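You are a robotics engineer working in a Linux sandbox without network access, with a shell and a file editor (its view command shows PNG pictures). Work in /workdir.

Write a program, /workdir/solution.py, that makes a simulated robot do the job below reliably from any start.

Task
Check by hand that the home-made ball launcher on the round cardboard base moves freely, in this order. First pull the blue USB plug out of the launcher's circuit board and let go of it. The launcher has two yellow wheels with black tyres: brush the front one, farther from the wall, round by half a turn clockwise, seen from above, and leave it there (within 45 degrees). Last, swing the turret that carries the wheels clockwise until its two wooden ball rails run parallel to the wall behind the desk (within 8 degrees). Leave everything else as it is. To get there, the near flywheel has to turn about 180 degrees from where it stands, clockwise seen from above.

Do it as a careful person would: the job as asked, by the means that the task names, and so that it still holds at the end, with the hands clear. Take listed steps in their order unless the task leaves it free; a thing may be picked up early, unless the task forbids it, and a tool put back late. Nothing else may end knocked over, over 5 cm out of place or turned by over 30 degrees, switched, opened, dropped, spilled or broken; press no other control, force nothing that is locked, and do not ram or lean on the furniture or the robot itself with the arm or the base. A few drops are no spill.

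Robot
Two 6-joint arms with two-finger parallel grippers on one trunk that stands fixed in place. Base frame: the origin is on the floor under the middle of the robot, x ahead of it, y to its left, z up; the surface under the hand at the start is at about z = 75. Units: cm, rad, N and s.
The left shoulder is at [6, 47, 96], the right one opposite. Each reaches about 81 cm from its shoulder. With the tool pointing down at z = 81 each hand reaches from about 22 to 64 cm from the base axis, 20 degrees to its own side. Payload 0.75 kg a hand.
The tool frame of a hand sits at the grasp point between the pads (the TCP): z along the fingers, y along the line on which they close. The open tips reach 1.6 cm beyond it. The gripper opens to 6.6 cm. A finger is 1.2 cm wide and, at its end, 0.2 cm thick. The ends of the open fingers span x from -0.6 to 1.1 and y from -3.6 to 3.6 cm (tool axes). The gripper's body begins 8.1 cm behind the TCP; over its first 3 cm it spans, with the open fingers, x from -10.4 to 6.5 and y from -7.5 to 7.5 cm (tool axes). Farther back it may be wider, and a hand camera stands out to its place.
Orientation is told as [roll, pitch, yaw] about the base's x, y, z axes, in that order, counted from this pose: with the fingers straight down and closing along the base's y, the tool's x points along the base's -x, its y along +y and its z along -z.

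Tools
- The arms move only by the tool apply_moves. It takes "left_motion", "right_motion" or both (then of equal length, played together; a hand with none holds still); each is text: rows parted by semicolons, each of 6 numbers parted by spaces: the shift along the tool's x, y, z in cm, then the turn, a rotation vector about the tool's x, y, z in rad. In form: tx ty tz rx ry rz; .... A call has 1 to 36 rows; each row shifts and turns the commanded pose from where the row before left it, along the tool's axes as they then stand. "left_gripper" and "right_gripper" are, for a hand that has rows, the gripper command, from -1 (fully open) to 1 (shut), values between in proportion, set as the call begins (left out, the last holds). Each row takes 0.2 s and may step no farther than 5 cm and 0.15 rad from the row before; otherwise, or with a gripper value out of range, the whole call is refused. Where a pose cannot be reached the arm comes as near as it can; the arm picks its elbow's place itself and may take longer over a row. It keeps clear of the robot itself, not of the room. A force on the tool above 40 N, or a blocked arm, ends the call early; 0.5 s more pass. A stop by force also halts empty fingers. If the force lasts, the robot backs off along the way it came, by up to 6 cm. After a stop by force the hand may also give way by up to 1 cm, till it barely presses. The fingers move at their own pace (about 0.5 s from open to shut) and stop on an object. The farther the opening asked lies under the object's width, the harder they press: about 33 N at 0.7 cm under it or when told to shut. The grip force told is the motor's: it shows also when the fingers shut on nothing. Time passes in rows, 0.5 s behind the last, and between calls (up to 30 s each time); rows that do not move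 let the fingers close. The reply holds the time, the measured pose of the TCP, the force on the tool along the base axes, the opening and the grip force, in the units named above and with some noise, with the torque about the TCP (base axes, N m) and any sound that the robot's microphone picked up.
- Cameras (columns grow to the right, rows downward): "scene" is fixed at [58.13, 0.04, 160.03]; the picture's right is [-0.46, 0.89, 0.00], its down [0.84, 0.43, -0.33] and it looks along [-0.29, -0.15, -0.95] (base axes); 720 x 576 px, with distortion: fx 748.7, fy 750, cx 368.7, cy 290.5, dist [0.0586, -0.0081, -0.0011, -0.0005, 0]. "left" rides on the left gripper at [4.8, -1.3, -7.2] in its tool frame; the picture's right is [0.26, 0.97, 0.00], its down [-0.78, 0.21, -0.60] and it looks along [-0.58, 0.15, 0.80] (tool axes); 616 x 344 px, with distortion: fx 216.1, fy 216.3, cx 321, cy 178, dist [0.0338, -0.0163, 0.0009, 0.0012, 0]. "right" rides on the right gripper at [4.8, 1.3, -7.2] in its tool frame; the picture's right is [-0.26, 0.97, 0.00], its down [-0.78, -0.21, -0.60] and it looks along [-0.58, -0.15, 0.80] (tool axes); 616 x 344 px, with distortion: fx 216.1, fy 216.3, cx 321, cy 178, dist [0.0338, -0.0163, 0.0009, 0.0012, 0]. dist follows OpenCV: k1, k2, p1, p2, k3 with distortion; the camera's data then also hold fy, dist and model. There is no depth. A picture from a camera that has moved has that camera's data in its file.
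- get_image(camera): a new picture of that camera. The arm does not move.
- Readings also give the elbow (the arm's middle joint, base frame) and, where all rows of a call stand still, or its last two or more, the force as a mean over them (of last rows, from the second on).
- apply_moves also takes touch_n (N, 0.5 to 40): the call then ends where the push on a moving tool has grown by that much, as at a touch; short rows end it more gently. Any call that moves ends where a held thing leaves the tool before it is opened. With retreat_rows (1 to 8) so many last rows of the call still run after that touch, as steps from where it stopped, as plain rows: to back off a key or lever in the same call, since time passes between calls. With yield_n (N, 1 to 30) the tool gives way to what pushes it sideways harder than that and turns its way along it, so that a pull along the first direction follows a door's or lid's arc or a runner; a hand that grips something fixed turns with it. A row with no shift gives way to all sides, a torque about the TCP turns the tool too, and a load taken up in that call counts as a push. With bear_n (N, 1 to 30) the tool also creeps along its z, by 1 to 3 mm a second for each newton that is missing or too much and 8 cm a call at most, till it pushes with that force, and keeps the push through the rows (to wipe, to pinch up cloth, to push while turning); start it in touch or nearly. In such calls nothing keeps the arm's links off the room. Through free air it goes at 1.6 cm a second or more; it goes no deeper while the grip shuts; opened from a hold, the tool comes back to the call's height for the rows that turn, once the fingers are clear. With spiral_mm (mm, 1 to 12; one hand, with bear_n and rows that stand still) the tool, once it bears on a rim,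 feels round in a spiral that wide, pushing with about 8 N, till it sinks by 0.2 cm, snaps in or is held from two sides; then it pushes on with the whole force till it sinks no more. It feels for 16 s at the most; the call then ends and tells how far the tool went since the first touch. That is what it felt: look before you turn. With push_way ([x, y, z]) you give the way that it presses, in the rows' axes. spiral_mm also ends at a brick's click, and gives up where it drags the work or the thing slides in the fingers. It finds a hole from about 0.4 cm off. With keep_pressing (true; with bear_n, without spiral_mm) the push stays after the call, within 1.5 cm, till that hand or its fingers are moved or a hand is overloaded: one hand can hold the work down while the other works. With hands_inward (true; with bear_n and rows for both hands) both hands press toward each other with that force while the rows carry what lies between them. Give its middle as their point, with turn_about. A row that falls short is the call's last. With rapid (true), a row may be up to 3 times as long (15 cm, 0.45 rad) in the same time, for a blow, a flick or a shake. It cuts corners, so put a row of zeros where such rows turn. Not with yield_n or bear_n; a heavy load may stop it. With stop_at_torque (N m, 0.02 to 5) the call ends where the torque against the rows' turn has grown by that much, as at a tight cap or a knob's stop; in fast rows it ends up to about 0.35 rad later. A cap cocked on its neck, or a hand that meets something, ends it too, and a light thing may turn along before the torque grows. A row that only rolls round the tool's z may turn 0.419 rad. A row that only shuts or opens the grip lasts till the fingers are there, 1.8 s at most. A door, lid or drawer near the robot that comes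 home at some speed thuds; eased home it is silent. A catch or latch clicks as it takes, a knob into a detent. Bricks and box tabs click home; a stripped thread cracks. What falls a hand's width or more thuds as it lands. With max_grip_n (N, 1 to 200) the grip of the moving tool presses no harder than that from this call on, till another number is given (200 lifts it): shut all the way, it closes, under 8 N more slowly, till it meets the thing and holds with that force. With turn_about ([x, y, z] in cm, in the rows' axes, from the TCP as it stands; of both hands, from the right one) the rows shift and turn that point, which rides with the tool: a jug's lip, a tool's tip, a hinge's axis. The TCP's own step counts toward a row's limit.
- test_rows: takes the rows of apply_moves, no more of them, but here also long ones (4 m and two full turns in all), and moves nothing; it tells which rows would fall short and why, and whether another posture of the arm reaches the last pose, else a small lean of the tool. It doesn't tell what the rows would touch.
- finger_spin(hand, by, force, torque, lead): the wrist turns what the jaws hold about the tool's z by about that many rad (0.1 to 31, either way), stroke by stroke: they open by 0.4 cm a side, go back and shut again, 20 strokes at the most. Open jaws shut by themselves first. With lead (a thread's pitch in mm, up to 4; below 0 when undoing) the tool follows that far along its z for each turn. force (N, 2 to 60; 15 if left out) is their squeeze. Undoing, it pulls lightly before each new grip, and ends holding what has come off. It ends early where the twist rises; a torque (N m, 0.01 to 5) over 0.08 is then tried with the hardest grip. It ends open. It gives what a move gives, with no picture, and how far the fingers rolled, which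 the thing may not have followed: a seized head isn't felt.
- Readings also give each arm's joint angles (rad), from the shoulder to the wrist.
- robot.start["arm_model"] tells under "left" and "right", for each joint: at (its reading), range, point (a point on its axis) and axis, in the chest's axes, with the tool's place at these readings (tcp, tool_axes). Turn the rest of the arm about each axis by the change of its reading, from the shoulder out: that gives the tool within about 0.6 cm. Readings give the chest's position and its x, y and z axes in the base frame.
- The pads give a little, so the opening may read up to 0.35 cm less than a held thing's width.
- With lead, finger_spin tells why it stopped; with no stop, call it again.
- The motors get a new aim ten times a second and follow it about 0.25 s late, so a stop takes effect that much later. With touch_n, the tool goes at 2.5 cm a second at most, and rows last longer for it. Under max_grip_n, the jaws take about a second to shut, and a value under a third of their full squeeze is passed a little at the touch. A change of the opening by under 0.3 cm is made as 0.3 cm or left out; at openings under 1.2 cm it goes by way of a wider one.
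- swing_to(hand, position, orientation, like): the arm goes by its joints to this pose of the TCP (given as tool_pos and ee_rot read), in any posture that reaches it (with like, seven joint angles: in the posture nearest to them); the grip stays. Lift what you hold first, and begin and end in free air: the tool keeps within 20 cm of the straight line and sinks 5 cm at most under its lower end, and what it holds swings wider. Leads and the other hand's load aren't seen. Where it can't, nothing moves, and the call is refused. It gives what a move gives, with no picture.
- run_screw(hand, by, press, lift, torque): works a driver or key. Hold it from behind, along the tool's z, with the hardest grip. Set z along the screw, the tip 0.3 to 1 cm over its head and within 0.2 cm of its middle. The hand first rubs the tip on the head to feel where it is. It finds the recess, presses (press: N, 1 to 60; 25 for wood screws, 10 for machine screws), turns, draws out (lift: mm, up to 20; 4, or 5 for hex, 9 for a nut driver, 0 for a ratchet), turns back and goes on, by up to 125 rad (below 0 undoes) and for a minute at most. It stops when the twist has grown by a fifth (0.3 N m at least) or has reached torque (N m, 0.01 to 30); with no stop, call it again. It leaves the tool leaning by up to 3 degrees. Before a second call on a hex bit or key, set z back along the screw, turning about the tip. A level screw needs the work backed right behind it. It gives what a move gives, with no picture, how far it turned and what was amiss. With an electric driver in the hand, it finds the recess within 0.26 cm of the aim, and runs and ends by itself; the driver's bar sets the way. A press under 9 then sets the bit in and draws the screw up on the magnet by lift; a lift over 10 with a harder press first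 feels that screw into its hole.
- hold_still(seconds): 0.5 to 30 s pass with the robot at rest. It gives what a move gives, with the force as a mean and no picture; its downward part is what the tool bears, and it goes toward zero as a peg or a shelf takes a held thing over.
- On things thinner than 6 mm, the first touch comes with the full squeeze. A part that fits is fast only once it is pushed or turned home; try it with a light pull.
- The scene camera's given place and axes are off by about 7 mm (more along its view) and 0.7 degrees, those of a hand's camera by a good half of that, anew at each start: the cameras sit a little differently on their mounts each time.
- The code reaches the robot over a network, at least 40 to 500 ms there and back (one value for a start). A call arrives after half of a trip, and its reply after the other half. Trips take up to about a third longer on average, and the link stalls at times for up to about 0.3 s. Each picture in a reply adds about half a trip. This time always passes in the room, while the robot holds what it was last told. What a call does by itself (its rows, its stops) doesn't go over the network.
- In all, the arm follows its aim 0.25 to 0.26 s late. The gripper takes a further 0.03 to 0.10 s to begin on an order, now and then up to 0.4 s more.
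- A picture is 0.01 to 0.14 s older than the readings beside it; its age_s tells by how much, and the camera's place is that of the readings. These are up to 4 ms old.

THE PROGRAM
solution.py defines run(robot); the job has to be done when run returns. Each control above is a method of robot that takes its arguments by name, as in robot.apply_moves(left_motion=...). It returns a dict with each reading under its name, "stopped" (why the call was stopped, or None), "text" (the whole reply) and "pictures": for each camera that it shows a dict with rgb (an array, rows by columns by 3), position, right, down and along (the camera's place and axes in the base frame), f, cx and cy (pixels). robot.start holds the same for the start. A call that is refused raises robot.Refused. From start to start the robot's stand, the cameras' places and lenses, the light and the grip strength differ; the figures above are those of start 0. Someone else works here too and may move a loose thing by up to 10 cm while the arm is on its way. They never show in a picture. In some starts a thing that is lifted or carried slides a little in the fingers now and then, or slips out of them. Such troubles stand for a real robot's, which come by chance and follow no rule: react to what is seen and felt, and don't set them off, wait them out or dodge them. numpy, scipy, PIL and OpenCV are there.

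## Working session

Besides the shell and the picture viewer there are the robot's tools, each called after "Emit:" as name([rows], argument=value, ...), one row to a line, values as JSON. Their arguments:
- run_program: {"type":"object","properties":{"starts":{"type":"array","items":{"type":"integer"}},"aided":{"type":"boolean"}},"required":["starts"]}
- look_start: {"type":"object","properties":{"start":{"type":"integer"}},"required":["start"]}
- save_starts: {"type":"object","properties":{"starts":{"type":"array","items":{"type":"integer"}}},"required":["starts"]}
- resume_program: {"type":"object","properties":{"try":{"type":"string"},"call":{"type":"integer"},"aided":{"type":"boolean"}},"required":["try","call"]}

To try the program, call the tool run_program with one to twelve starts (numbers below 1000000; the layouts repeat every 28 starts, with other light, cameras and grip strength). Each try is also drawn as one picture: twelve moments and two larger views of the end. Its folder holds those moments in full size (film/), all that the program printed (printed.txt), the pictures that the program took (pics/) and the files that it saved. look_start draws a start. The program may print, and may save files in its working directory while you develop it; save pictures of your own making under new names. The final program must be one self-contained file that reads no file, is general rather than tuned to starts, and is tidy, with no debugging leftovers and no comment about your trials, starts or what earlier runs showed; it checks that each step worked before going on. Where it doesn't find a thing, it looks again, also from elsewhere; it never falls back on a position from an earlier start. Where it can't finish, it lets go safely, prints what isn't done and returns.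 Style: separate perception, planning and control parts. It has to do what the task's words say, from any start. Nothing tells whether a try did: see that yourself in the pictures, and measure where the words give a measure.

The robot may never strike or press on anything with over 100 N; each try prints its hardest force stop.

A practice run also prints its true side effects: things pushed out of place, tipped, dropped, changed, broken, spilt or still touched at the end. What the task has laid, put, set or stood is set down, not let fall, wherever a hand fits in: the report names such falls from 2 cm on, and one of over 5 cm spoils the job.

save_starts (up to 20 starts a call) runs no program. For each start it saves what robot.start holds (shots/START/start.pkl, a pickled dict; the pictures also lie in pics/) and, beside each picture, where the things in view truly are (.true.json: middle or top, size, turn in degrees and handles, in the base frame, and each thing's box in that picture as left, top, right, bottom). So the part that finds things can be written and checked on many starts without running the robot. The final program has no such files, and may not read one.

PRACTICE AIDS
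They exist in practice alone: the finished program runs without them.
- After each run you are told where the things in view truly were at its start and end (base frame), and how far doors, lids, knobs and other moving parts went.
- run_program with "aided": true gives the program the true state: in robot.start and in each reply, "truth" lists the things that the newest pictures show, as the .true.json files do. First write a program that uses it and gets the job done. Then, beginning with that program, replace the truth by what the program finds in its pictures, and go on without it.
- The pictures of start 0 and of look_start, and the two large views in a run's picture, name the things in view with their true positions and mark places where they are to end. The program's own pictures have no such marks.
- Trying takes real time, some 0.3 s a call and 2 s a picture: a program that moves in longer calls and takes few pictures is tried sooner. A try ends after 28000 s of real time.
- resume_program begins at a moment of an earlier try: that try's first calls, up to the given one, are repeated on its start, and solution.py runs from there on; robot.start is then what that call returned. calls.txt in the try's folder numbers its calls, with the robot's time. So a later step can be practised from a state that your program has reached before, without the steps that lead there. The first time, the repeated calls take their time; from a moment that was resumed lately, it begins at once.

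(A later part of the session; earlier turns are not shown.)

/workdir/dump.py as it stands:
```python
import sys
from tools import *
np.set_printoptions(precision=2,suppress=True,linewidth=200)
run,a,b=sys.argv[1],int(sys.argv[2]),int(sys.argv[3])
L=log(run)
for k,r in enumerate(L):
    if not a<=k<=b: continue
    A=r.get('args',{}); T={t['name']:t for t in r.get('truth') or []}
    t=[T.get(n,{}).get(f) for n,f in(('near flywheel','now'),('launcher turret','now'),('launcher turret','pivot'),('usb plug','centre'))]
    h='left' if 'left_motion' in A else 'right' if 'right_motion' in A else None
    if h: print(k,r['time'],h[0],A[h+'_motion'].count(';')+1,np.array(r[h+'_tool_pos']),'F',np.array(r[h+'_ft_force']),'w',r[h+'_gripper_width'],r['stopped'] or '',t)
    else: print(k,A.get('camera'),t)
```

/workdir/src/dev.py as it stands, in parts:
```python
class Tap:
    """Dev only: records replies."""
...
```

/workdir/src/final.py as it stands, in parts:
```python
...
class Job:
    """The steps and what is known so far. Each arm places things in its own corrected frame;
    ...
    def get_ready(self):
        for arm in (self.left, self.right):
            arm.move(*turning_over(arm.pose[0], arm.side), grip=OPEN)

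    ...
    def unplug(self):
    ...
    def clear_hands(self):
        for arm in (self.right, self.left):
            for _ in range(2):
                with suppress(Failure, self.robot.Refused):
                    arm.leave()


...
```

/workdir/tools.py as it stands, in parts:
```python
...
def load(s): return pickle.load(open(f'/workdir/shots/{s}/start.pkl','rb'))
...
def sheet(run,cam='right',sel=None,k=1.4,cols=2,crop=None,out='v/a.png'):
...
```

View /workdir/runs/038_start49/film.png

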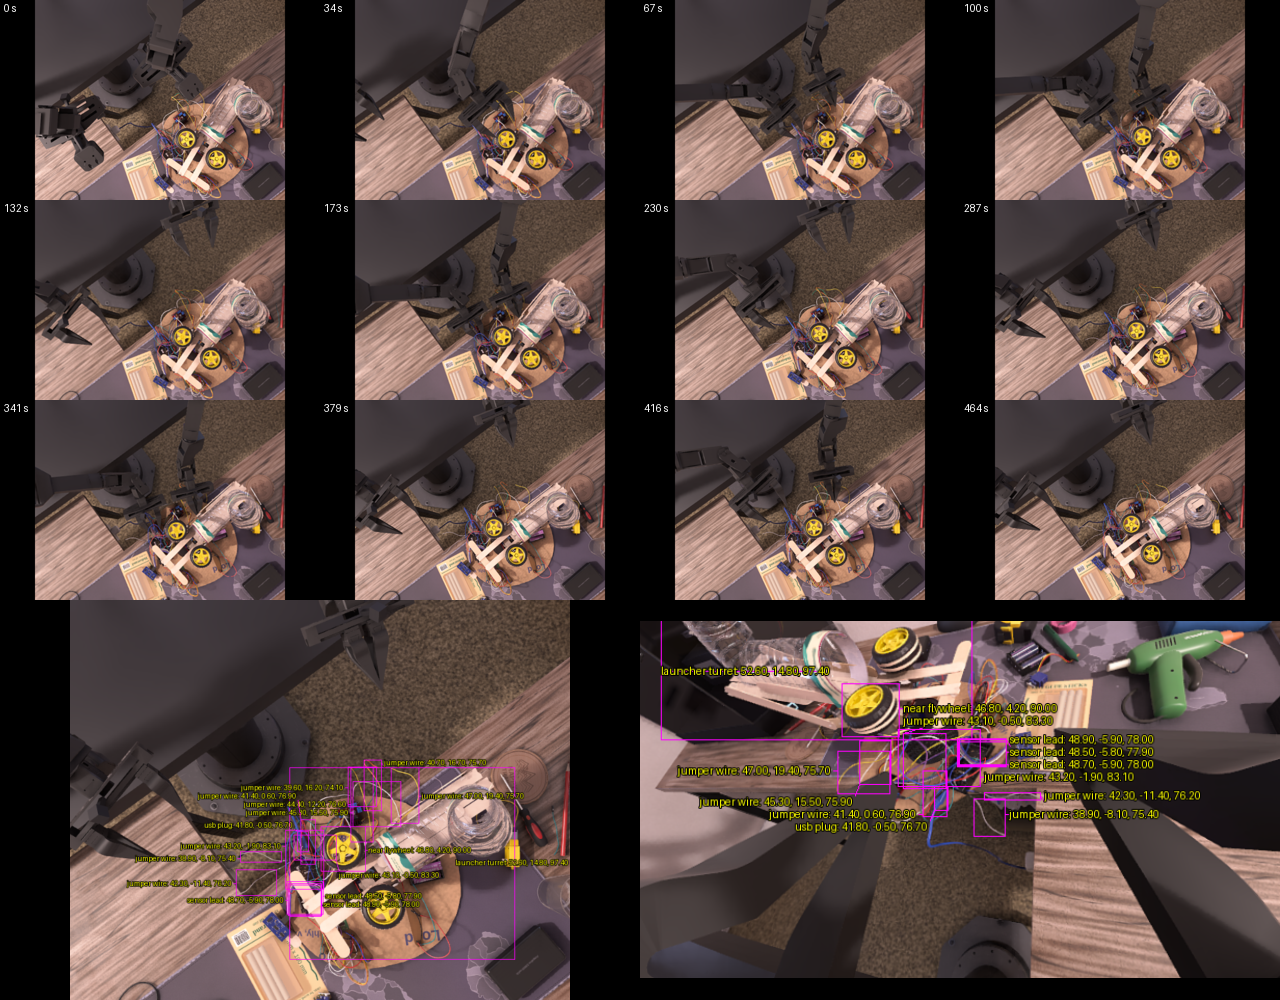

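```bash
cd /workdir && cat > src/exp3.py <<'E'

def _stop(s): pass
Job.turn_wheel=_stop; Job.swing_turret=_stop
def run(robot):
    import pickle
    global TAP
    TAP=Tap(robot); np.set_printoptions(precision=2,suppress=True,linewidth=170)
    job=Job(TAP)
    try:
        job.get_ready()
        for _ in range(TRIES):
            try: job.unplug(); print('out'); break
            except Failure as e: print(e); job.clear_hands()
    finally: pickle.dump(TAP.log,open('log.pkl','wb'))
TRIES=1
E
cat src/final.py src/dev.py src/exp3.py > solution.py
```

```text
(no output)
```

Emit:
run_program(starts=[49], aided=true)

```text
start 49: the program ran to its end; ended at 112 s after 60 calls; force stops 0; side effects: none; picture: runs/039_start49/film.png
truly, at the start (base frame, cm): usb plug middle [50.3, -0.9, 76.7], turned -90.0 degrees; near flywheel middle [53.1, 5.1, 90.0], turned to -0.0 degrees (shut 0.0, open 360.0); launcher turret middle [54.3, 17.1, 97.4], turned to 20.0 degrees (shut 0.0, open 30.0); jumper wire middle [51.5, -0.6, 83.3]; jumper wire middle [42.3, 12.7, 74.6]; jumper wire middle [47.9, 11.5, 76.6]; jumper wire middle [42.0, 13.6, 74.1]; jumper wire middle [52.9, 4.8, 81.0]; jumper wire middle [52.0, -1.9, 83.2]; jumper wire middle [47.5, 15.1, 75.9]; jumper wire middle [46.8, 17.7, 75.2]; jumper wire middle [49.2, 0.0, 77.6]; jumper wire middle [48.6, 3.1, 75.8]; jumper wire middle [48.4, 0.1, 76.3]; far flywheel middle [63.0, 8.7, 90.2], turned to -0.0 degrees (shut 0.0, open 360.0); jumper wire middle [50.2, -9.2, 75.5]
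truly, at the end (base frame, cm): usb plug middle [47.4, -0.9, 76.3], turned -91.0 degrees; near flywheel middle [53.1, 5.1, 90.0], turned to -0.0 degrees (shut 0.0, open 360.0); launcher turret middle [54.3, 17.1, 97.4], turned to 20.0 degrees (shut 0.0, open 30.0); jumper wire middle [51.4, -0.6, 83.3]; jumper wire middle [52.0, -1.9, 83.2]; jumper wire middle [52.9, 4.8, 81.0]; far flywheel middle [63.0, 8.7, 90.2], turned to -0.0 degrees (shut 0.0, open 360.0); jumper wire middle [49.2, -0.2, 77.5]; jumper wire middle [48.5, 0.1, 76.3]; jumper wire middle [48.6, 3.2, 75.8]; sensor lead middle [57.9, -3.6, 77.9]; sensor lead middle [58.2, -3.6, 78.0]; sensor lead middle [58.4, -3.6, 78.0]; sensor lead middle [58.6, -3.6, 78.0]; jumper wire middle [47.9, 12.2, 76.9]; ball launcher middle [60.0, 8.8, 79.9], turned -92.0 degrees
truly, parts that move: near flywheel turns from 0 (shut) to 360 (open) degrees: -0 at the start, -0 to -0 on the way, -0 at the end; launcher turret turns from 0 (shut) to 30 (open) degrees: 20 at the start, 20 to 20 on the way, 20 at the end; far flywheel turns from 0 (shut) to 360 (open) degrees: -0 at the start, -0 to -0 on the way, -0 at the end
out
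```

```bash
cd /workdir && sed -n 36,60p runs/038_start49/calls.txt | tr '\n' ';'; echo; ls runs/038_start49/pics | grep png | tr '\n' ' ' | cut -c1-700; python dump.py 039 36 54; python -c "
from tools import *
import glob
fs=sorted(glob.glob('runs/038_start49/pics/*right.png'))
print([ (i,f[-13:-10]) for i,f in enumerate(fs)][:22])
"
```

```text
36 71.4 s apply_moves;37 73.4 s apply_moves;38 75.3 s apply_moves;39 77.2 s apply_moves;40 77.4 s get_image;41 79.4 s apply_moves;42 79.7 s get_image;43 81.4 s apply_moves;44 82.8 s apply_moves;45 84.6 s apply_moves;46 86.5 s apply_moves;47 88.3 s apply_moves;48 94.7 s apply_moves;49 96.3 s apply_moves;50 97.9 s apply_moves;51 98.2 s get_image;52 100.2 s apply_moves;53 100.4 s get_image;54 102.4 s apply_moves;55 107.0 s apply_moves;56 110.3 s apply_moves;57 112.3 s apply_moves;58 112.6 s get_image;59 115.8 s apply_moves;60 116.0 s get_image;
000_left.png 000_right.png 000_scene.png 007_scene.png 008_scene.png 010_left.png 013_left.png 015_left.png 018_left.png 020_scene.png 022_right.png 025_right.png 027_right.png 030_right.png 032_scene.png 035_right.png 038_right.png 043_scene.png 049_right.png 051_right.png 063_right.png 066_right.png 072_right.png 075_scene.png 076_scene.png 078_left.png 080_left.png 083_left.png 085_left.png 088_scene.png 090_right.png 092_right.png 095_right.png 097_right.png 099_scene.png 103_scene.png 110_right.png 112_right.png 122_right.png 125_right.png 131_right.png 133_scene.png 134_scene.png 136_left.png 138_left.png 140_left.png 143_left.png 145_scene.png 147_right.png 149_right.png 151_right.png
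36 71.4 l 6 [51.14 13.16 77.07] F [-5.   5.1 18.7] w 0.0  [-0.0, 20.0, [59.6, 7.9, 84.8], [50.3, -0.9, 76.7]]
37 73.4 l 6 [51.17 13.2  77.06] F [-1.8  1.6 26.1] w 0.0  [-0.0, 20.0, [59.6, 7.9, 84.8], [50.3, -0.9, 76.7]]
38 75.4 l 6 [51.19 13.26 77.05] F [ 0.9 -0.1 27.5] w 0.0  [-0.0, 20.0, [59.6, 7.9, 84.8], [50.3, -0.9, 76.7]]
39 77.3 l 6 [51.2  13.28 77.04] F [-2.7  3.7 30.4] w 0.0  [-0.0, 20.0, [59.6, 7.9, 84.8], [50.3, -0.9, 76.7]]
40 79.2 r 5 [43.05 -0.48 83.69] F [ 0.3 -2.9 -8.3] w 3.1  [-0.0, 20.0, [59.6, 7.9, 84.8], [50.3, -0.9, 76.7]]
41 80.8 r 4 [43.2  -0.22 84.22] F [-0.4  4.7 -8. ] w 3.1  [-0.0, 20.0, [59.6, 7.9, 84.8], [50.3, -0.9, 76.7]]
42 right [-0.0, 20.0, [59.6, 7.9, 84.8], [50.3, -0.9, 76.7]]
43 83.0 r 5 [45.95 -0.48 81.45] F [ -9.8 -16.5   6.1] w 3.1  [-0.0, 20.0, [59.6, 7.9, 84.8], [50.3, -0.9, 76.7]]
44 right [-0.0, 20.0, [59.6, 7.9, 84.8], [50.3, -0.9, 76.7]]
45 85.0 r 4 [49.05 -0.53 78.99] F [-11.4 -17.    7.8] w 3.1  [-0.0, 20.0, [59.6, 7.9, 84.8], [50.3, -0.9, 76.7]]
46 86.4 r 3 [49.44 -0.47 77.26] F [ -9.8 -15.3   8.1] w 3.1  [-0.0, 20.0, [59.6, 7.9, 84.8], [50.3, -0.9, 76.7]]
47 88.2 r 4 [49.51 -0.46 77.31] F [-10.8 -17.1   9.4] w 1.25  [-0.0, 20.0, [59.6, 7.9, 84.8], [50.3, -0.9, 76.7]]
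48 90.0 r 5 [48.14 -0.6  76.98] F [12.6 17.6 -4.9] w 1.25  [-0.0, 20.0, [59.6, 7.9, 84.8], [49.0, -1.0, 76.4]]
49 91.6 r 4 [46.88 -0.37 76.97] F [ 11.5  18.8 -12.3] w 1.25  [-0.0, 20.0, [59.6, 7.9, 84.8], [47.7, -0.8, 76.4]]
50 93.4 r 4 [46.81 -0.47 77.05] F [ 10.6  18.1 -11. ] w 3.14  [-0.0, 20.0, [59.6, 7.9, 84.8], [47.4, -0.9, 76.3]]
51 95.0 r 4 [46.81 -0.43 79.85] F [ 11.   19.2 -12.1] w 3.14  [-0.0, 20.0, [59.6, 7.9, 84.8], [47.4, -0.9, 76.3]]
52 96.6 r 4 [43.17 -0.15 84.1 ] F [  8.8  18.4 -10.1] w 3.14  [-0.0, 20.0, [59.6, 7.9, 84.8], [47.4, -0.9, 76.3]]
53 right [-0.0, 20.0, [59.6, 7.9, 84.8], [47.4, -0.9, 76.3]]
54 98.8 r 5 [42.78 -0.68 81.26] F [1.4 4.4 4.2] w 3.14  [-0.0, 20.0, [59.6, 7.9, 84.8], [47.4, -0.9, 76.3]]
[(0, '000'), (1, '022'), (2, '025'), (3, '027'), (4, '030'), (5, '035'), (6, '038'), (7, '049'), (8, '051'), (9, '063'), (10, '066'), (11, '072'), (12, '090'), (13, '092'), (14, '095'), (15, '097'), (16, '110'), (17, '112'), (18, '122'), (19, '125'), (20, '131'), (21, '147')]
```

```bash
cd /workdir && python -c "
from tools import *
sheet('038_start49','right',sel=[7,9,16,18],k=1.7,cols=2,crop=(60,30,460,270),out='v/d.png')
"; cat > solution.py <<'E'
def run(robot):
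    s=robot.start
    print(s['text'][:700].replace('\n',' | '))
    for c in('right','left'): r=robot.get_image(camera=c)
E
sed -n 61,110p runs/038_start49/calls.txt | awk '{printf "%s:%s%s ",$1,$2,($4=="get_image"?"i":"")}'
```

```text
61:116.5i 62:118.9 63:119.2i 64:121.9 65:122.2i 66:124.5 67:124.8i 68:127.6 69:127.9i 70:131.8 71:132.1i 72:134.5 73:134.8i 74:137.3 75:137.6i 76:140.0 77:140.2i 78:143.0 79:143.3i 80:146.3 81:146.6i 82:150.6 83:152.4 84:153.8 85:154.1i 86:156.9 87:158.9 88:160.9 89:162.9 90:165.3 91:165.6i 92:167.3 93:167.6i 94:169.3 95:170.8 96:172.9 97:174.7 98:176.6 99:178.3 100:179.9 101:181.6 102:181.8i 103:183.8 104:184.1i 105:186.0 106:190.9 107:193.9 108:195.9 109:196.2i 110:199.3 
```

View /workdir/v/d.png

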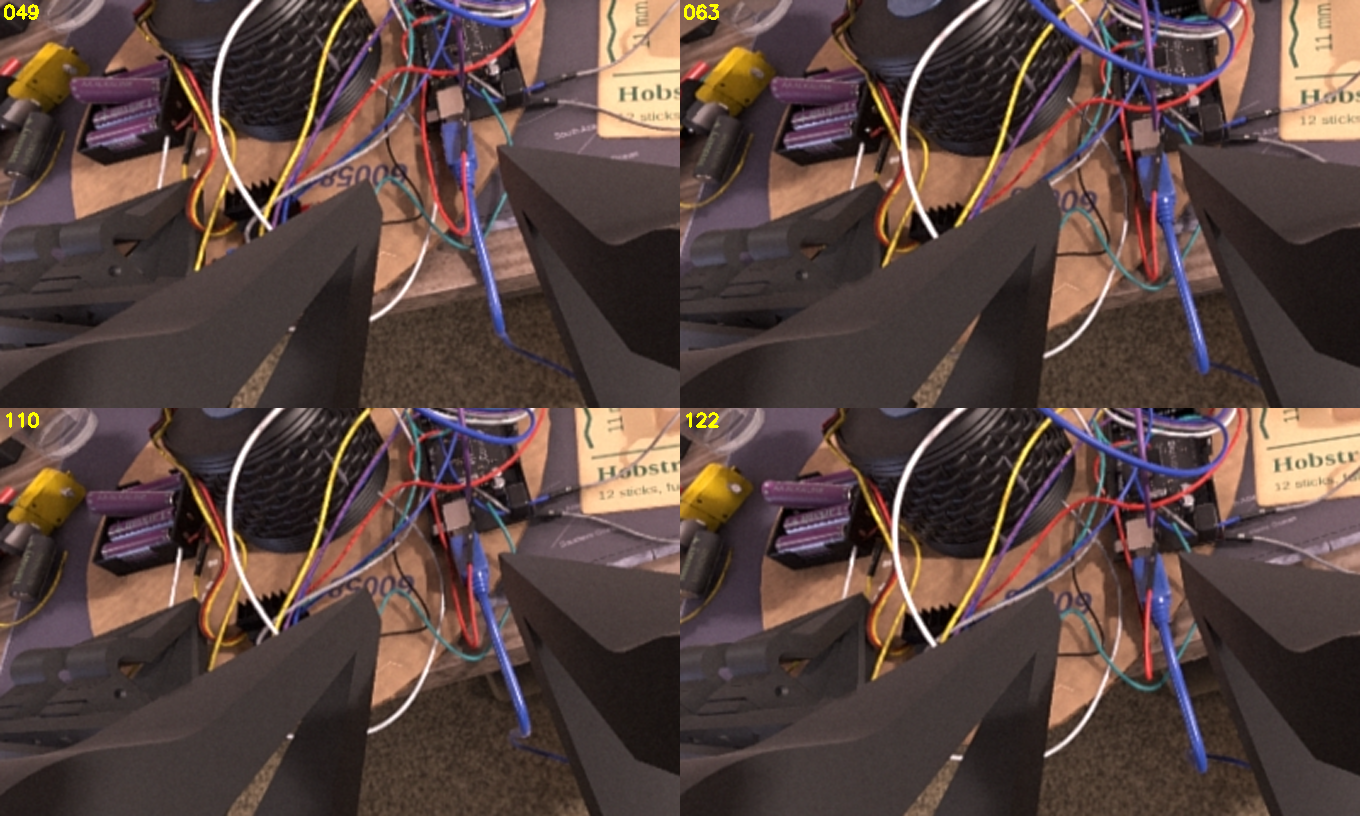

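Emit:
resume_program(try="038_start49", call=47, aided=true)

```text
start 49: the program ran to its end; ended at 89 s after 2 calls; force stops 0; side effects: launcher is still touched; usb plug is still touched; jumper is still touched; jumper is still touched; jumper is still touched; jumper is still touched; picture: runs/040_start49/film.png
truly, at the start (base frame, cm): usb plug middle [50.3, -0.9, 76.7], turned -90.0 degrees; near flywheel middle [53.1, 5.1, 90.0], turned to -0.0 degrees (shut 0.0, open 360.0); launcher turret middle [54.3, 17.1, 97.4], turned to 20.0 degrees (shut 0.0, open 30.0); jumper wire middle [51.5, -0.6, 83.3]; jumper wire middle [42.3, 12.7, 74.6]; jumper wire middle [47.9, 11.5, 76.6]; jumper wire middle [42.0, 13.6, 74.1]; jumper wire middle [52.9, 4.8, 81.0]; jumper wire middle [52.0, -1.9, 83.2]; jumper wire middle [47.5, 15.1, 75.9]; jumper wire middle [46.8, 17.7, 75.2]; jumper wire middle [49.2, 0.0, 77.6]; jumper wire middle [48.6, 3.1, 75.8]; jumper wire middle [48.4, 0.1, 76.3]; far flywheel middle [63.0, 8.7, 90.2], turned to -0.0 degrees (shut 0.0, open 360.0); jumper wire middle [50.2, -9.2, 75.5]
truly, at the end (base frame, cm): usb plug middle [48.5, -1.2, 76.7], turned -89.0 degrees; near flywheel middle [51.8, 4.6, 90.0], turned to 0.0 degrees (shut 0.0, open 360.0); launcher turret middle [53.9, 16.5, 97.4], turned to 20.0 degrees (shut 0.0, open 30.0); jumper wire middle [47.5, -0.6, 77.0]; jumper wire middle [46.7, 0.0, 76.3]; jumper wire middle [47.0, 15.0, 75.9]; jumper wire middle [47.1, 3.1, 75.8]; jumper wire middle [47.1, 12.1, 76.8]; jumper wire middle [46.7, 18.0, 75.3]; jumper wire middle [49.7, -0.9, 83.3]; jumper wire middle [50.1, -2.3, 83.2]; AA battery middle [57.1, 18.0, 76.6], turned -97.0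 degrees; jumper wire middle [51.5, 4.4, 81.0]; jumper wire middle [47.8, -9.4, 75.5]; AA battery middle [58.6, 17.8, 76.6], turned 83.0 degrees; jumper wire middle [42.2, 14.1, 75.6]
truly, parts that move: near flywheel turns from 0 (shut) to 360 (open) degrees: -0 at the start, -0 to -0 on the way, 0 at the end; launcher turret turns from 0 (shut) to 30 (open) degrees: 20 at the start, 20 to 20 on the way, 20 at the end; far flywheel turns from 0 (shut) to 360 (open) degrees: -0 at the start, -0 to -0 on the way, -0 at the end
time: 88.3 | left_tool_pos: [51.17, 13.2, 77.03] | left_ee_rot: [-0.148, 1.119, 2.807] | left_ft_force: [-1.4, 2.4, 25.2] | left_wrist_torque: [-0.08, -0.23, -0.18] | left_gripper_width: 0.0 | left_finger_force: 19.8 | left_joint angles: [0.843, 0.836, 0.0, 1.785, -2.189, 0.759, -0.538] | left_elbow: [23.51, 27.41, 111.68] | right_tool_pos: [47.66, -0.83, 77.26] | right_ee_rot: [0.096, 1.056, -3.03] | right_ft_force: [20.6, 21.9, -15.2] | right_wrist_torque: [0.16, 0.26, 0.46] | right_gripper_width: 1.27 | right_finger_force: 25.0 | right_joint angles: [1.087, 1.04, 0.0, 1.216, -1.415, 0.895, -1.126] | right_elbow: [19.41, -21.4, 106.1] | right joints allow a turn about the tool's z of: [4.189, -1.92] | chest position: [-0.02,
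```

```bash
cd /workdir && cat > t_pull.py <<'E'
import sys,glob,pickle,numpy as np
np.set_printoptions(precision=1,suppress=True,linewidth=170,floatmode='fixed')
for d in sorted(sum([glob.glob(f'runs/{r}_*') for r in sys.argv[1:]],[])):
    with open(d+'/log.pkl','rb') as h: L=pickle.load(h)
    k=next(k for k,r in enumerate(L) if r.get('args',{}).get('max_grip_n')==200)
    n=next(j for j in range(k+1,len(L)) if 'right_gripper' in L[j]['args'])
    F=lambda j:np.array(L[j]['right_ft_force']); P=lambda j:np.array(L[j]['right_tool_pos'])
    piv=lambda j:np.array(next(t['pivot'] for t in L[j]['truth'] if t['name']=='launcher turret'))
    free=F(n+2)
    print(d[5:].ljust(14),'net',F(k+1)-free,'dP',P(k+1)-P(k),'pop@',[j-k for j in range(k,n) if 'pop' in str(L[j].get('heard'))],'base %.1f'%np.linalg.norm(piv(n+3)-piv(k)),'leftFz',L[k]['left_ft_force'][2],'dt %.1f'%(L[k+2]['time']-L[k+1]['time']))
E
python t_pull.py 025 026 037 039
```

```text
025_start4     net [ 5.1 -0.1  6.7] dP [-1.4 -0.3 -0.1] pop@ [1] base 0.0 leftFz 27.9 dt 1.6
025_start5     net [5.3 1.1 9.6] dP [-1.4 -0.3 -0.3] pop@ [1] base 0.0 leftFz 28.6 dt 1.6
025_start6     net [3.1 0.3 9.4] dP [-1.3 -0.3 -0.3] pop@ [1] base 0.0 leftFz 30.5 dt 1.6
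025_start7     net [ 3.4 -2.5  5.6] dP [-1.6 -0.1 -0.3] pop@ [1] base 0.0 leftFz 29.9 dt 1.4
025_start8     net [ 2.5 -2.6  4.3] dP [-1.3 -0.0 -0.2] pop@ [1] base 0.0 leftFz 28.7 dt 1.4
026_start10    net [3.8 2.5 4.8] dP [-1.5 -0.3 -0.2] pop@ [1] base 0.0 leftFz 30.8 dt 1.6
026_start11    net [ 3.2 -2.4  4.3] dP [-1.4 -0.1 -0.2] pop@ [1] base 0.0 leftFz 28.8 dt 1.4
026_start12    net [ 2.0 -0.2  4.4] dP [-1.6 -0.2 -0.3] pop@ [1] base 0.0 leftFz 29.2 dt 1.6
026_start13    net [5.0 3.2 5.3] dP [-1.4 -0.1 -0.3] pop@ [1] base 0.0 leftFz 28.0 dt 1.7
026_start14    net [3.8 1.0 8.4] dP [-1.5 -0.2 -0.2] pop@ [1] base 0.0 leftFz 30.9 dt 1.4
026_start15    net [ 4.8 -0.1  4.8] dP [-1.4 -0.3 -0.2] pop@ [1] base 0.0 leftFz 27.9 dt 1.5
026_start16    net [2.1 0.1 8.6] dP [-1.4 -0.2 -0.3] pop@ [1] base 0.0 leftFz 28.5 dt 1.4
026_start17    net [ 3.8 -1.8  4.7] dP [-1.2 -0.1 -0.1] pop@ [1] base 0.0 leftFz 31.7 dt 1.6
026_start18    net [ 1.8 -3.2  4.2] dP [-1.4 -0.2 -0.2] pop@ [1] base 0.0 leftFz 28.0 dt 1.5
026_start19    net [ 5.2 -0.6  6.6] dP [-1.4 -0.3 -0.0] pop@ [1] base 0.0 leftFz 28.1 dt 1.9
026_start20    net [3.6 0.4 3.5] dP [-1.4 -0.2 -0.2] pop@ [1] base 0.0 leftFz 30.2 dt 1.5
026_start9     net [ 3.3 -0.7  4.2] dP [-1.5 -0.3 -0.3] pop@ [1] base 0.0 leftFz 29.2 dt 1.4
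037_start10    net [ 4.9 -1.1  9.3] dP [-1.5 -0.3 -0.2] pop@ [1] base 0.0 leftFz 28.8 dt 1.6
037_start101   net [ 5.1 -1.8  3.9] dP [-1.3 -0.2 -0.2] pop@ [1] base 0.0 leftFz 29.6 dt 1.4
037_start13    net [3.5 0.9 5.0] dP [-1.3 -0.2 -0.2] pop@ [1] base 0.0 leftFz 30.1 dt 1.9
037_start30    net [ 3.1 -1.5  5.1] dP [-1.5 -0.4 -0.3] pop@ [1] base 0.0 leftFz 30.7 dt 1.5
037_start808   net [3.2 0.1 7.6] dP [-1.3 -0.3 -0.1] pop@ [1] base 0.1 leftFz 25.0 dt 1.6
037_start909   net [ 3.9 -0.4  2.6] dP [-1.5 -0.1 -0.4] pop@ [1] base 0.0 leftFz 28.8 dt 1.4
039_start49    net [ 3.8 -0.8  5.2] dP [-1.4 -0.1 -0.3] pop@ [1] base 0.0 leftFz 29.3 dt 1.6
```

Emit:
resume_program(try="038_start49", call=48, aided=true)

```text
start 49: the program ran to its end; ended at 96 s after 2 calls; force stops 0; side effects: launcher is still touched; jumper is still touched; jumper is still touched; jumper is still touched; jumper is still touched; picture: runs/041_start49/film.png
truly, at the start (base frame, cm): usb plug middle [50.3, -0.9, 76.7], turned -90.0 degrees; near flywheel middle [53.1, 5.1, 90.0], turned to -0.0 degrees (shut 0.0, open 360.0); launcher turret middle [54.3, 17.1, 97.4], turned to 20.0 degrees (shut 0.0, open 30.0); jumper wire middle [51.5, -0.6, 83.3]; jumper wire middle [42.3, 12.7, 74.6]; jumper wire middle [47.9, 11.5, 76.6]; jumper wire middle [42.0, 13.6, 74.1]; jumper wire middle [52.9, 4.8, 81.0]; jumper wire middle [52.0, -1.9, 83.2]; jumper wire middle [47.5, 15.1, 75.9]; jumper wire middle [46.8, 17.7, 75.2]; jumper wire middle [49.2, 0.0, 77.6]; jumper wire middle [48.6, 3.1, 75.8]; jumper wire middle [48.4, 0.1, 76.3]; far flywheel middle [63.0, 8.7, 90.2], turned to -0.0 degrees (shut 0.0, open 360.0); jumper wire middle [50.2, -9.2, 75.5]
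truly, at the end (base frame, cm): usb plug middle [48.5, -1.3, 76.8], turned -88.0 degrees; near flywheel middle [51.8, 4.6, 90.0], turned to 0.1 degrees (shut 0.0, open 360.0); launcher turret middle [54.0, 16.5, 97.4], turned to 20.0 degrees (shut 0.0, open 30.0); jumper wire middle [47.6, -0.4, 76.9]; jumper wire middle [46.7, 0.1, 76.2]; jumper wire middle [47.2, 3.1, 75.8]; jumper wire middle [47.0, 15.0, 75.9]; jumper wire middle [47.2, 12.0, 76.9]; jumper wire middle [46.7, 18.0, 75.3]; jumper wire middle [49.7, -0.9, 83.3]; AA battery middle [57.1, 18.0, 76.6], turned -97.0 degrees; jumper wire middle [50.2, -2.3, 83.2]; jumper wire middle [51.6, 4.4, 81.0]; AA battery middle [58.6, 17.8, 76.6], turned 83.0 degrees; jumper wire middle [47.8, -9.4, 75.5]; jumper wire middle [42.2, 14.1, 75.6]
truly, parts that move: near flywheel turns from 0 (shut) to 360 (open) degrees: -0 at the start, -0 to 0.1 on the way, 0.1 at the end; launcher turret turns from 0 (shut) to 30 (open) degrees: 20 at the start, 20 to 20 on the way, 20 at the end; far flywheel turns from 0 (shut) to 360 (open) degrees: -0 at the start, -0 to -0 on the way, -0 at the end
time: 94.7 | left_tool_pos: [51.18, 13.22, 77.02] | left_ee_rot: [-0.148, 1.119, 2.807] | left_ft_force: [-1.6, 2.4, 25.5] | left_mean force: [-2.31, 2.08, 25.92] | left_wrist_torque: [-0.07, -0.2, -0.03] | left_gripper_width: 0.0 | left_finger_force: 19.1 | left_joint angles: [0.841, 0.836, 0.0, 1.785, -2.189, 0.759, -0.538] | left_elbow: [23.49, 27.41, 111.67] | right_tool_pos: [46.82, -0.55, 77.34] | right_ee_rot: [0.087, 1.052, -3.04] | right_ft_force: [7.4, 15.5, -4.0] | right_mean force: [9.4, 16.74, -5.16] | right_wrist_torque: [-0.16, -0.08, -0.26] | right_gripper_width: 3.17 | right_finger_force: 0.1 | right_joint angles: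 [1.103, 1.033, 0.0, 1.225, -1.403, 0.906, -1.117] | right_elbow: [19.0, -21.3, 106.2] | right joint
```

```bash
cd /workdir && ls && ls src runs && wc -l src/final.py && cat src/exp3.py && cat t_pull.py && cat src/dev.py
```

```text
chk.py
dump.py
e1.py
e2.py
e3.py
e4.py
fing.pkl
kin.py
lib0.py
lib1.py
lib2.py
lib3.py
map.pkl
notes.py
pics
reach.py
replay.py
runs
sfm.py
shots
solution.py
src
start0
t_lift.py
t_line.py
t_pull.py
t_search.py
t_strokes.py
t_tidy.py
tools.py
v
runs:
003_start0
004_start0
005_start0
006_start0
007_start0
007_start2
008_start0
009_start0
010_start0
011_start0
012_start0
013_start0
014_start0
015_start0
015_start2
016_start0
017_start0
018_start0
019_start0
020_start0
021_start0
022_start1
022_start2
022_start3
022_start5
023_start2
023_start4
023_start5
024_start4
025_start4
025_start5
025_start6
025_start7
025_start8
026_start10
026_start11
026_start12
026_start13
026_start14
026_start15
026_start16
026_start17
026_start18
026_start19
026_start20
026_start9
027_start0
027_start2
027_start21
028_start0
028_start21
028_start22
029_start101
029_start1010
029_start1111
029_start1212
029_start202
029_start303
029_start404
029_start505
029_start606
029_start707
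029_start808
029_start909
030_start136036
030_start28
030_start29
030_start30
030_start31
030_start32
030_start33
030_start370037
030_start4034
030_start52035
030_start641038
030_start999039
031_start30
032_start30
033_start30
034_start30
035_start30
036_start30
037_start10
037_start101
037_start13
037_start30
037_start808
037_start909
038_start40
038_start41
038_start42
038_start43
038_start44
038_start45
038_start46
038_start47
038_start48
038_start49
038_start50
038_start51
039_start49
040_start49
041_start49

src:
dev.py
exp1.py
exp2.py
exp3.py
final.py
final_v0.py
final_v1.py
final_v2.py
final_v3.py
final_v4.py
final_v5.py
fingfit.py
vis0.py
934 src/final.py

def _stop(s): pass
Job.turn_wheel=_stop; Job.swing_turret=_stop
def run(robot):
    import pickle
    global TAP
    TAP=Tap(robot); np.set_printoptions(precision=2,suppress=True,linewidth=170)
    job=Job(TAP)
    try:
        job.get_ready()
        for _ in range(TRIES):
            try: job.unplug(); print('out'); break
            except Failure as e: print(e); job.clear_hands()
    finally: pickle.dump(TAP.log,open('log.pkl','wb'))
TRIES=1
import sys,glob,pickle,numpy as np
np.set_printoptions(precision=1,suppress=True,linewidth=170,floatmode='fixed')
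for d in sorted(sum([glob.glob(f'runs/{r}_*') for r in sys.argv[1:]],[])):
    with open(d+'/log.pkl','rb') as h: L=pickle.load(h)
    k=next(k for k,r in enumerate(L) if r.get('args',{}).get('max_grip_n')==200)
    n=next(j for j in range(k+1,len(L)) if 'right_gripper' in L[j]['args'])
    F=lambda j:np.array(L[j]['right_ft_force']); P=lambda j:np.array(L[j]['right_tool_pos'])
    piv=lambda j:np.array(next(t['pivot'] for t in L[j]['truth'] if t['name']=='launcher turret'))
    free=F(n+2)
    print(d[5:].ljust(14),'net',F(k+1)-free,'dP',P(k+1)-P(k),'pop@',[j-k for j in range(k,n) if 'pop' in str(L[j].get('heard'))],'base %.1f'%np.linalg.norm(piv(n+3)-piv(k)),'leftFz',L[k]['left_ft_force'][2],'dt %.1f'%(L[k+2]['time']-L[k+1]['time']))


class Tap:
    """Dev only: records replies."""
    def __init__(s,robot): s._r=robot; s.start=robot.start; s.Refused=robot.Refused; s.log=[robot.start]
    def __getattr__(s,n):
        def call(**kw):
            r=getattr(s._r,n)(**kw); s.log.append(dict(r,args=kw,notes=[]))
            if r.get('stopped'): note('STOPPED',r['stopped'])
            if r.get('heard'): note('HEARD',r['heard'])
            for k in r:
                if 'out of reach' in k: note('SHORT',k,r[k])
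            return r
        return call
def note(*a):
    TAP.log[-1].setdefault('notes',[]).append(a)
    if a[0] in('STOPPED','SHORT') or a[0]=='HEARD' and a[1]!='pop': print(len(TAP.log)-1,*[np.round(x,2) if isinstance(x,(float,np.ndarray)) else x for x in a])
def truths():
    for r in TAP.log[::-1]:
        if r.get('pictures'): return {t['name']:t for t in r.get('truth') or []}
def tr():
    t=truths(); return [t.get(n,{}).get(k) for n,k in(('near flywheel','now'),('launcher turret','now'),('launcher turret','pivot'),('far flywheel','now'),('usb plug','centre'))]
def hook(c,n,f):
    g=getattr(c,n)
    def w(s,*a,**k):
        r=g(s,*a,**k); f(s,r,*a); return r
    setattr(c,n,w)
hook(Job,'calibrate',lambda s,r,a,*x:note('fit',a.name,a.mount_shift,r,a.offsets/DEG,a.turret and a.turret.wheel,a.turret and a.turret.line/DEG))
hook(Job,'survey',lambda s,r,a:note('wall',s.wall and s.wall/DEG))
hook(Job,'look_at_wheels',lambda s,r,a:note('wheels',a.name,s.turned/DEG,a.turret.wheel,'off wall',(a.turret.line-(s.wall or 0))/DEG,'true',tr()[:4]))
hook(Job,'look_at_plug',lambda s,r,*a:note('plug',None if r is None else r-s.right.turret.wheel,'true',tr()[1:3],tr()[4]))
hook(Job,'hold_base',lambda s,r,*a:note('hold',s.turret_on_base/DEG,s.left.tip-s.left.turret.wheel,s.left.read('ft_force')))
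hook(Arm,'grip',lambda s,r,*a:note('grip',r,s.pose[0],s.read('ft_force')))
_run=run
def run(robot):
    import pickle
    global TAP
    TAP=Tap(robot); np.set_printoptions(precision=2,suppress=True,linewidth=170)
    try: _run(TAP)
    finally: pickle.dump(TAP.log,open('log.pkl','wb'))
```

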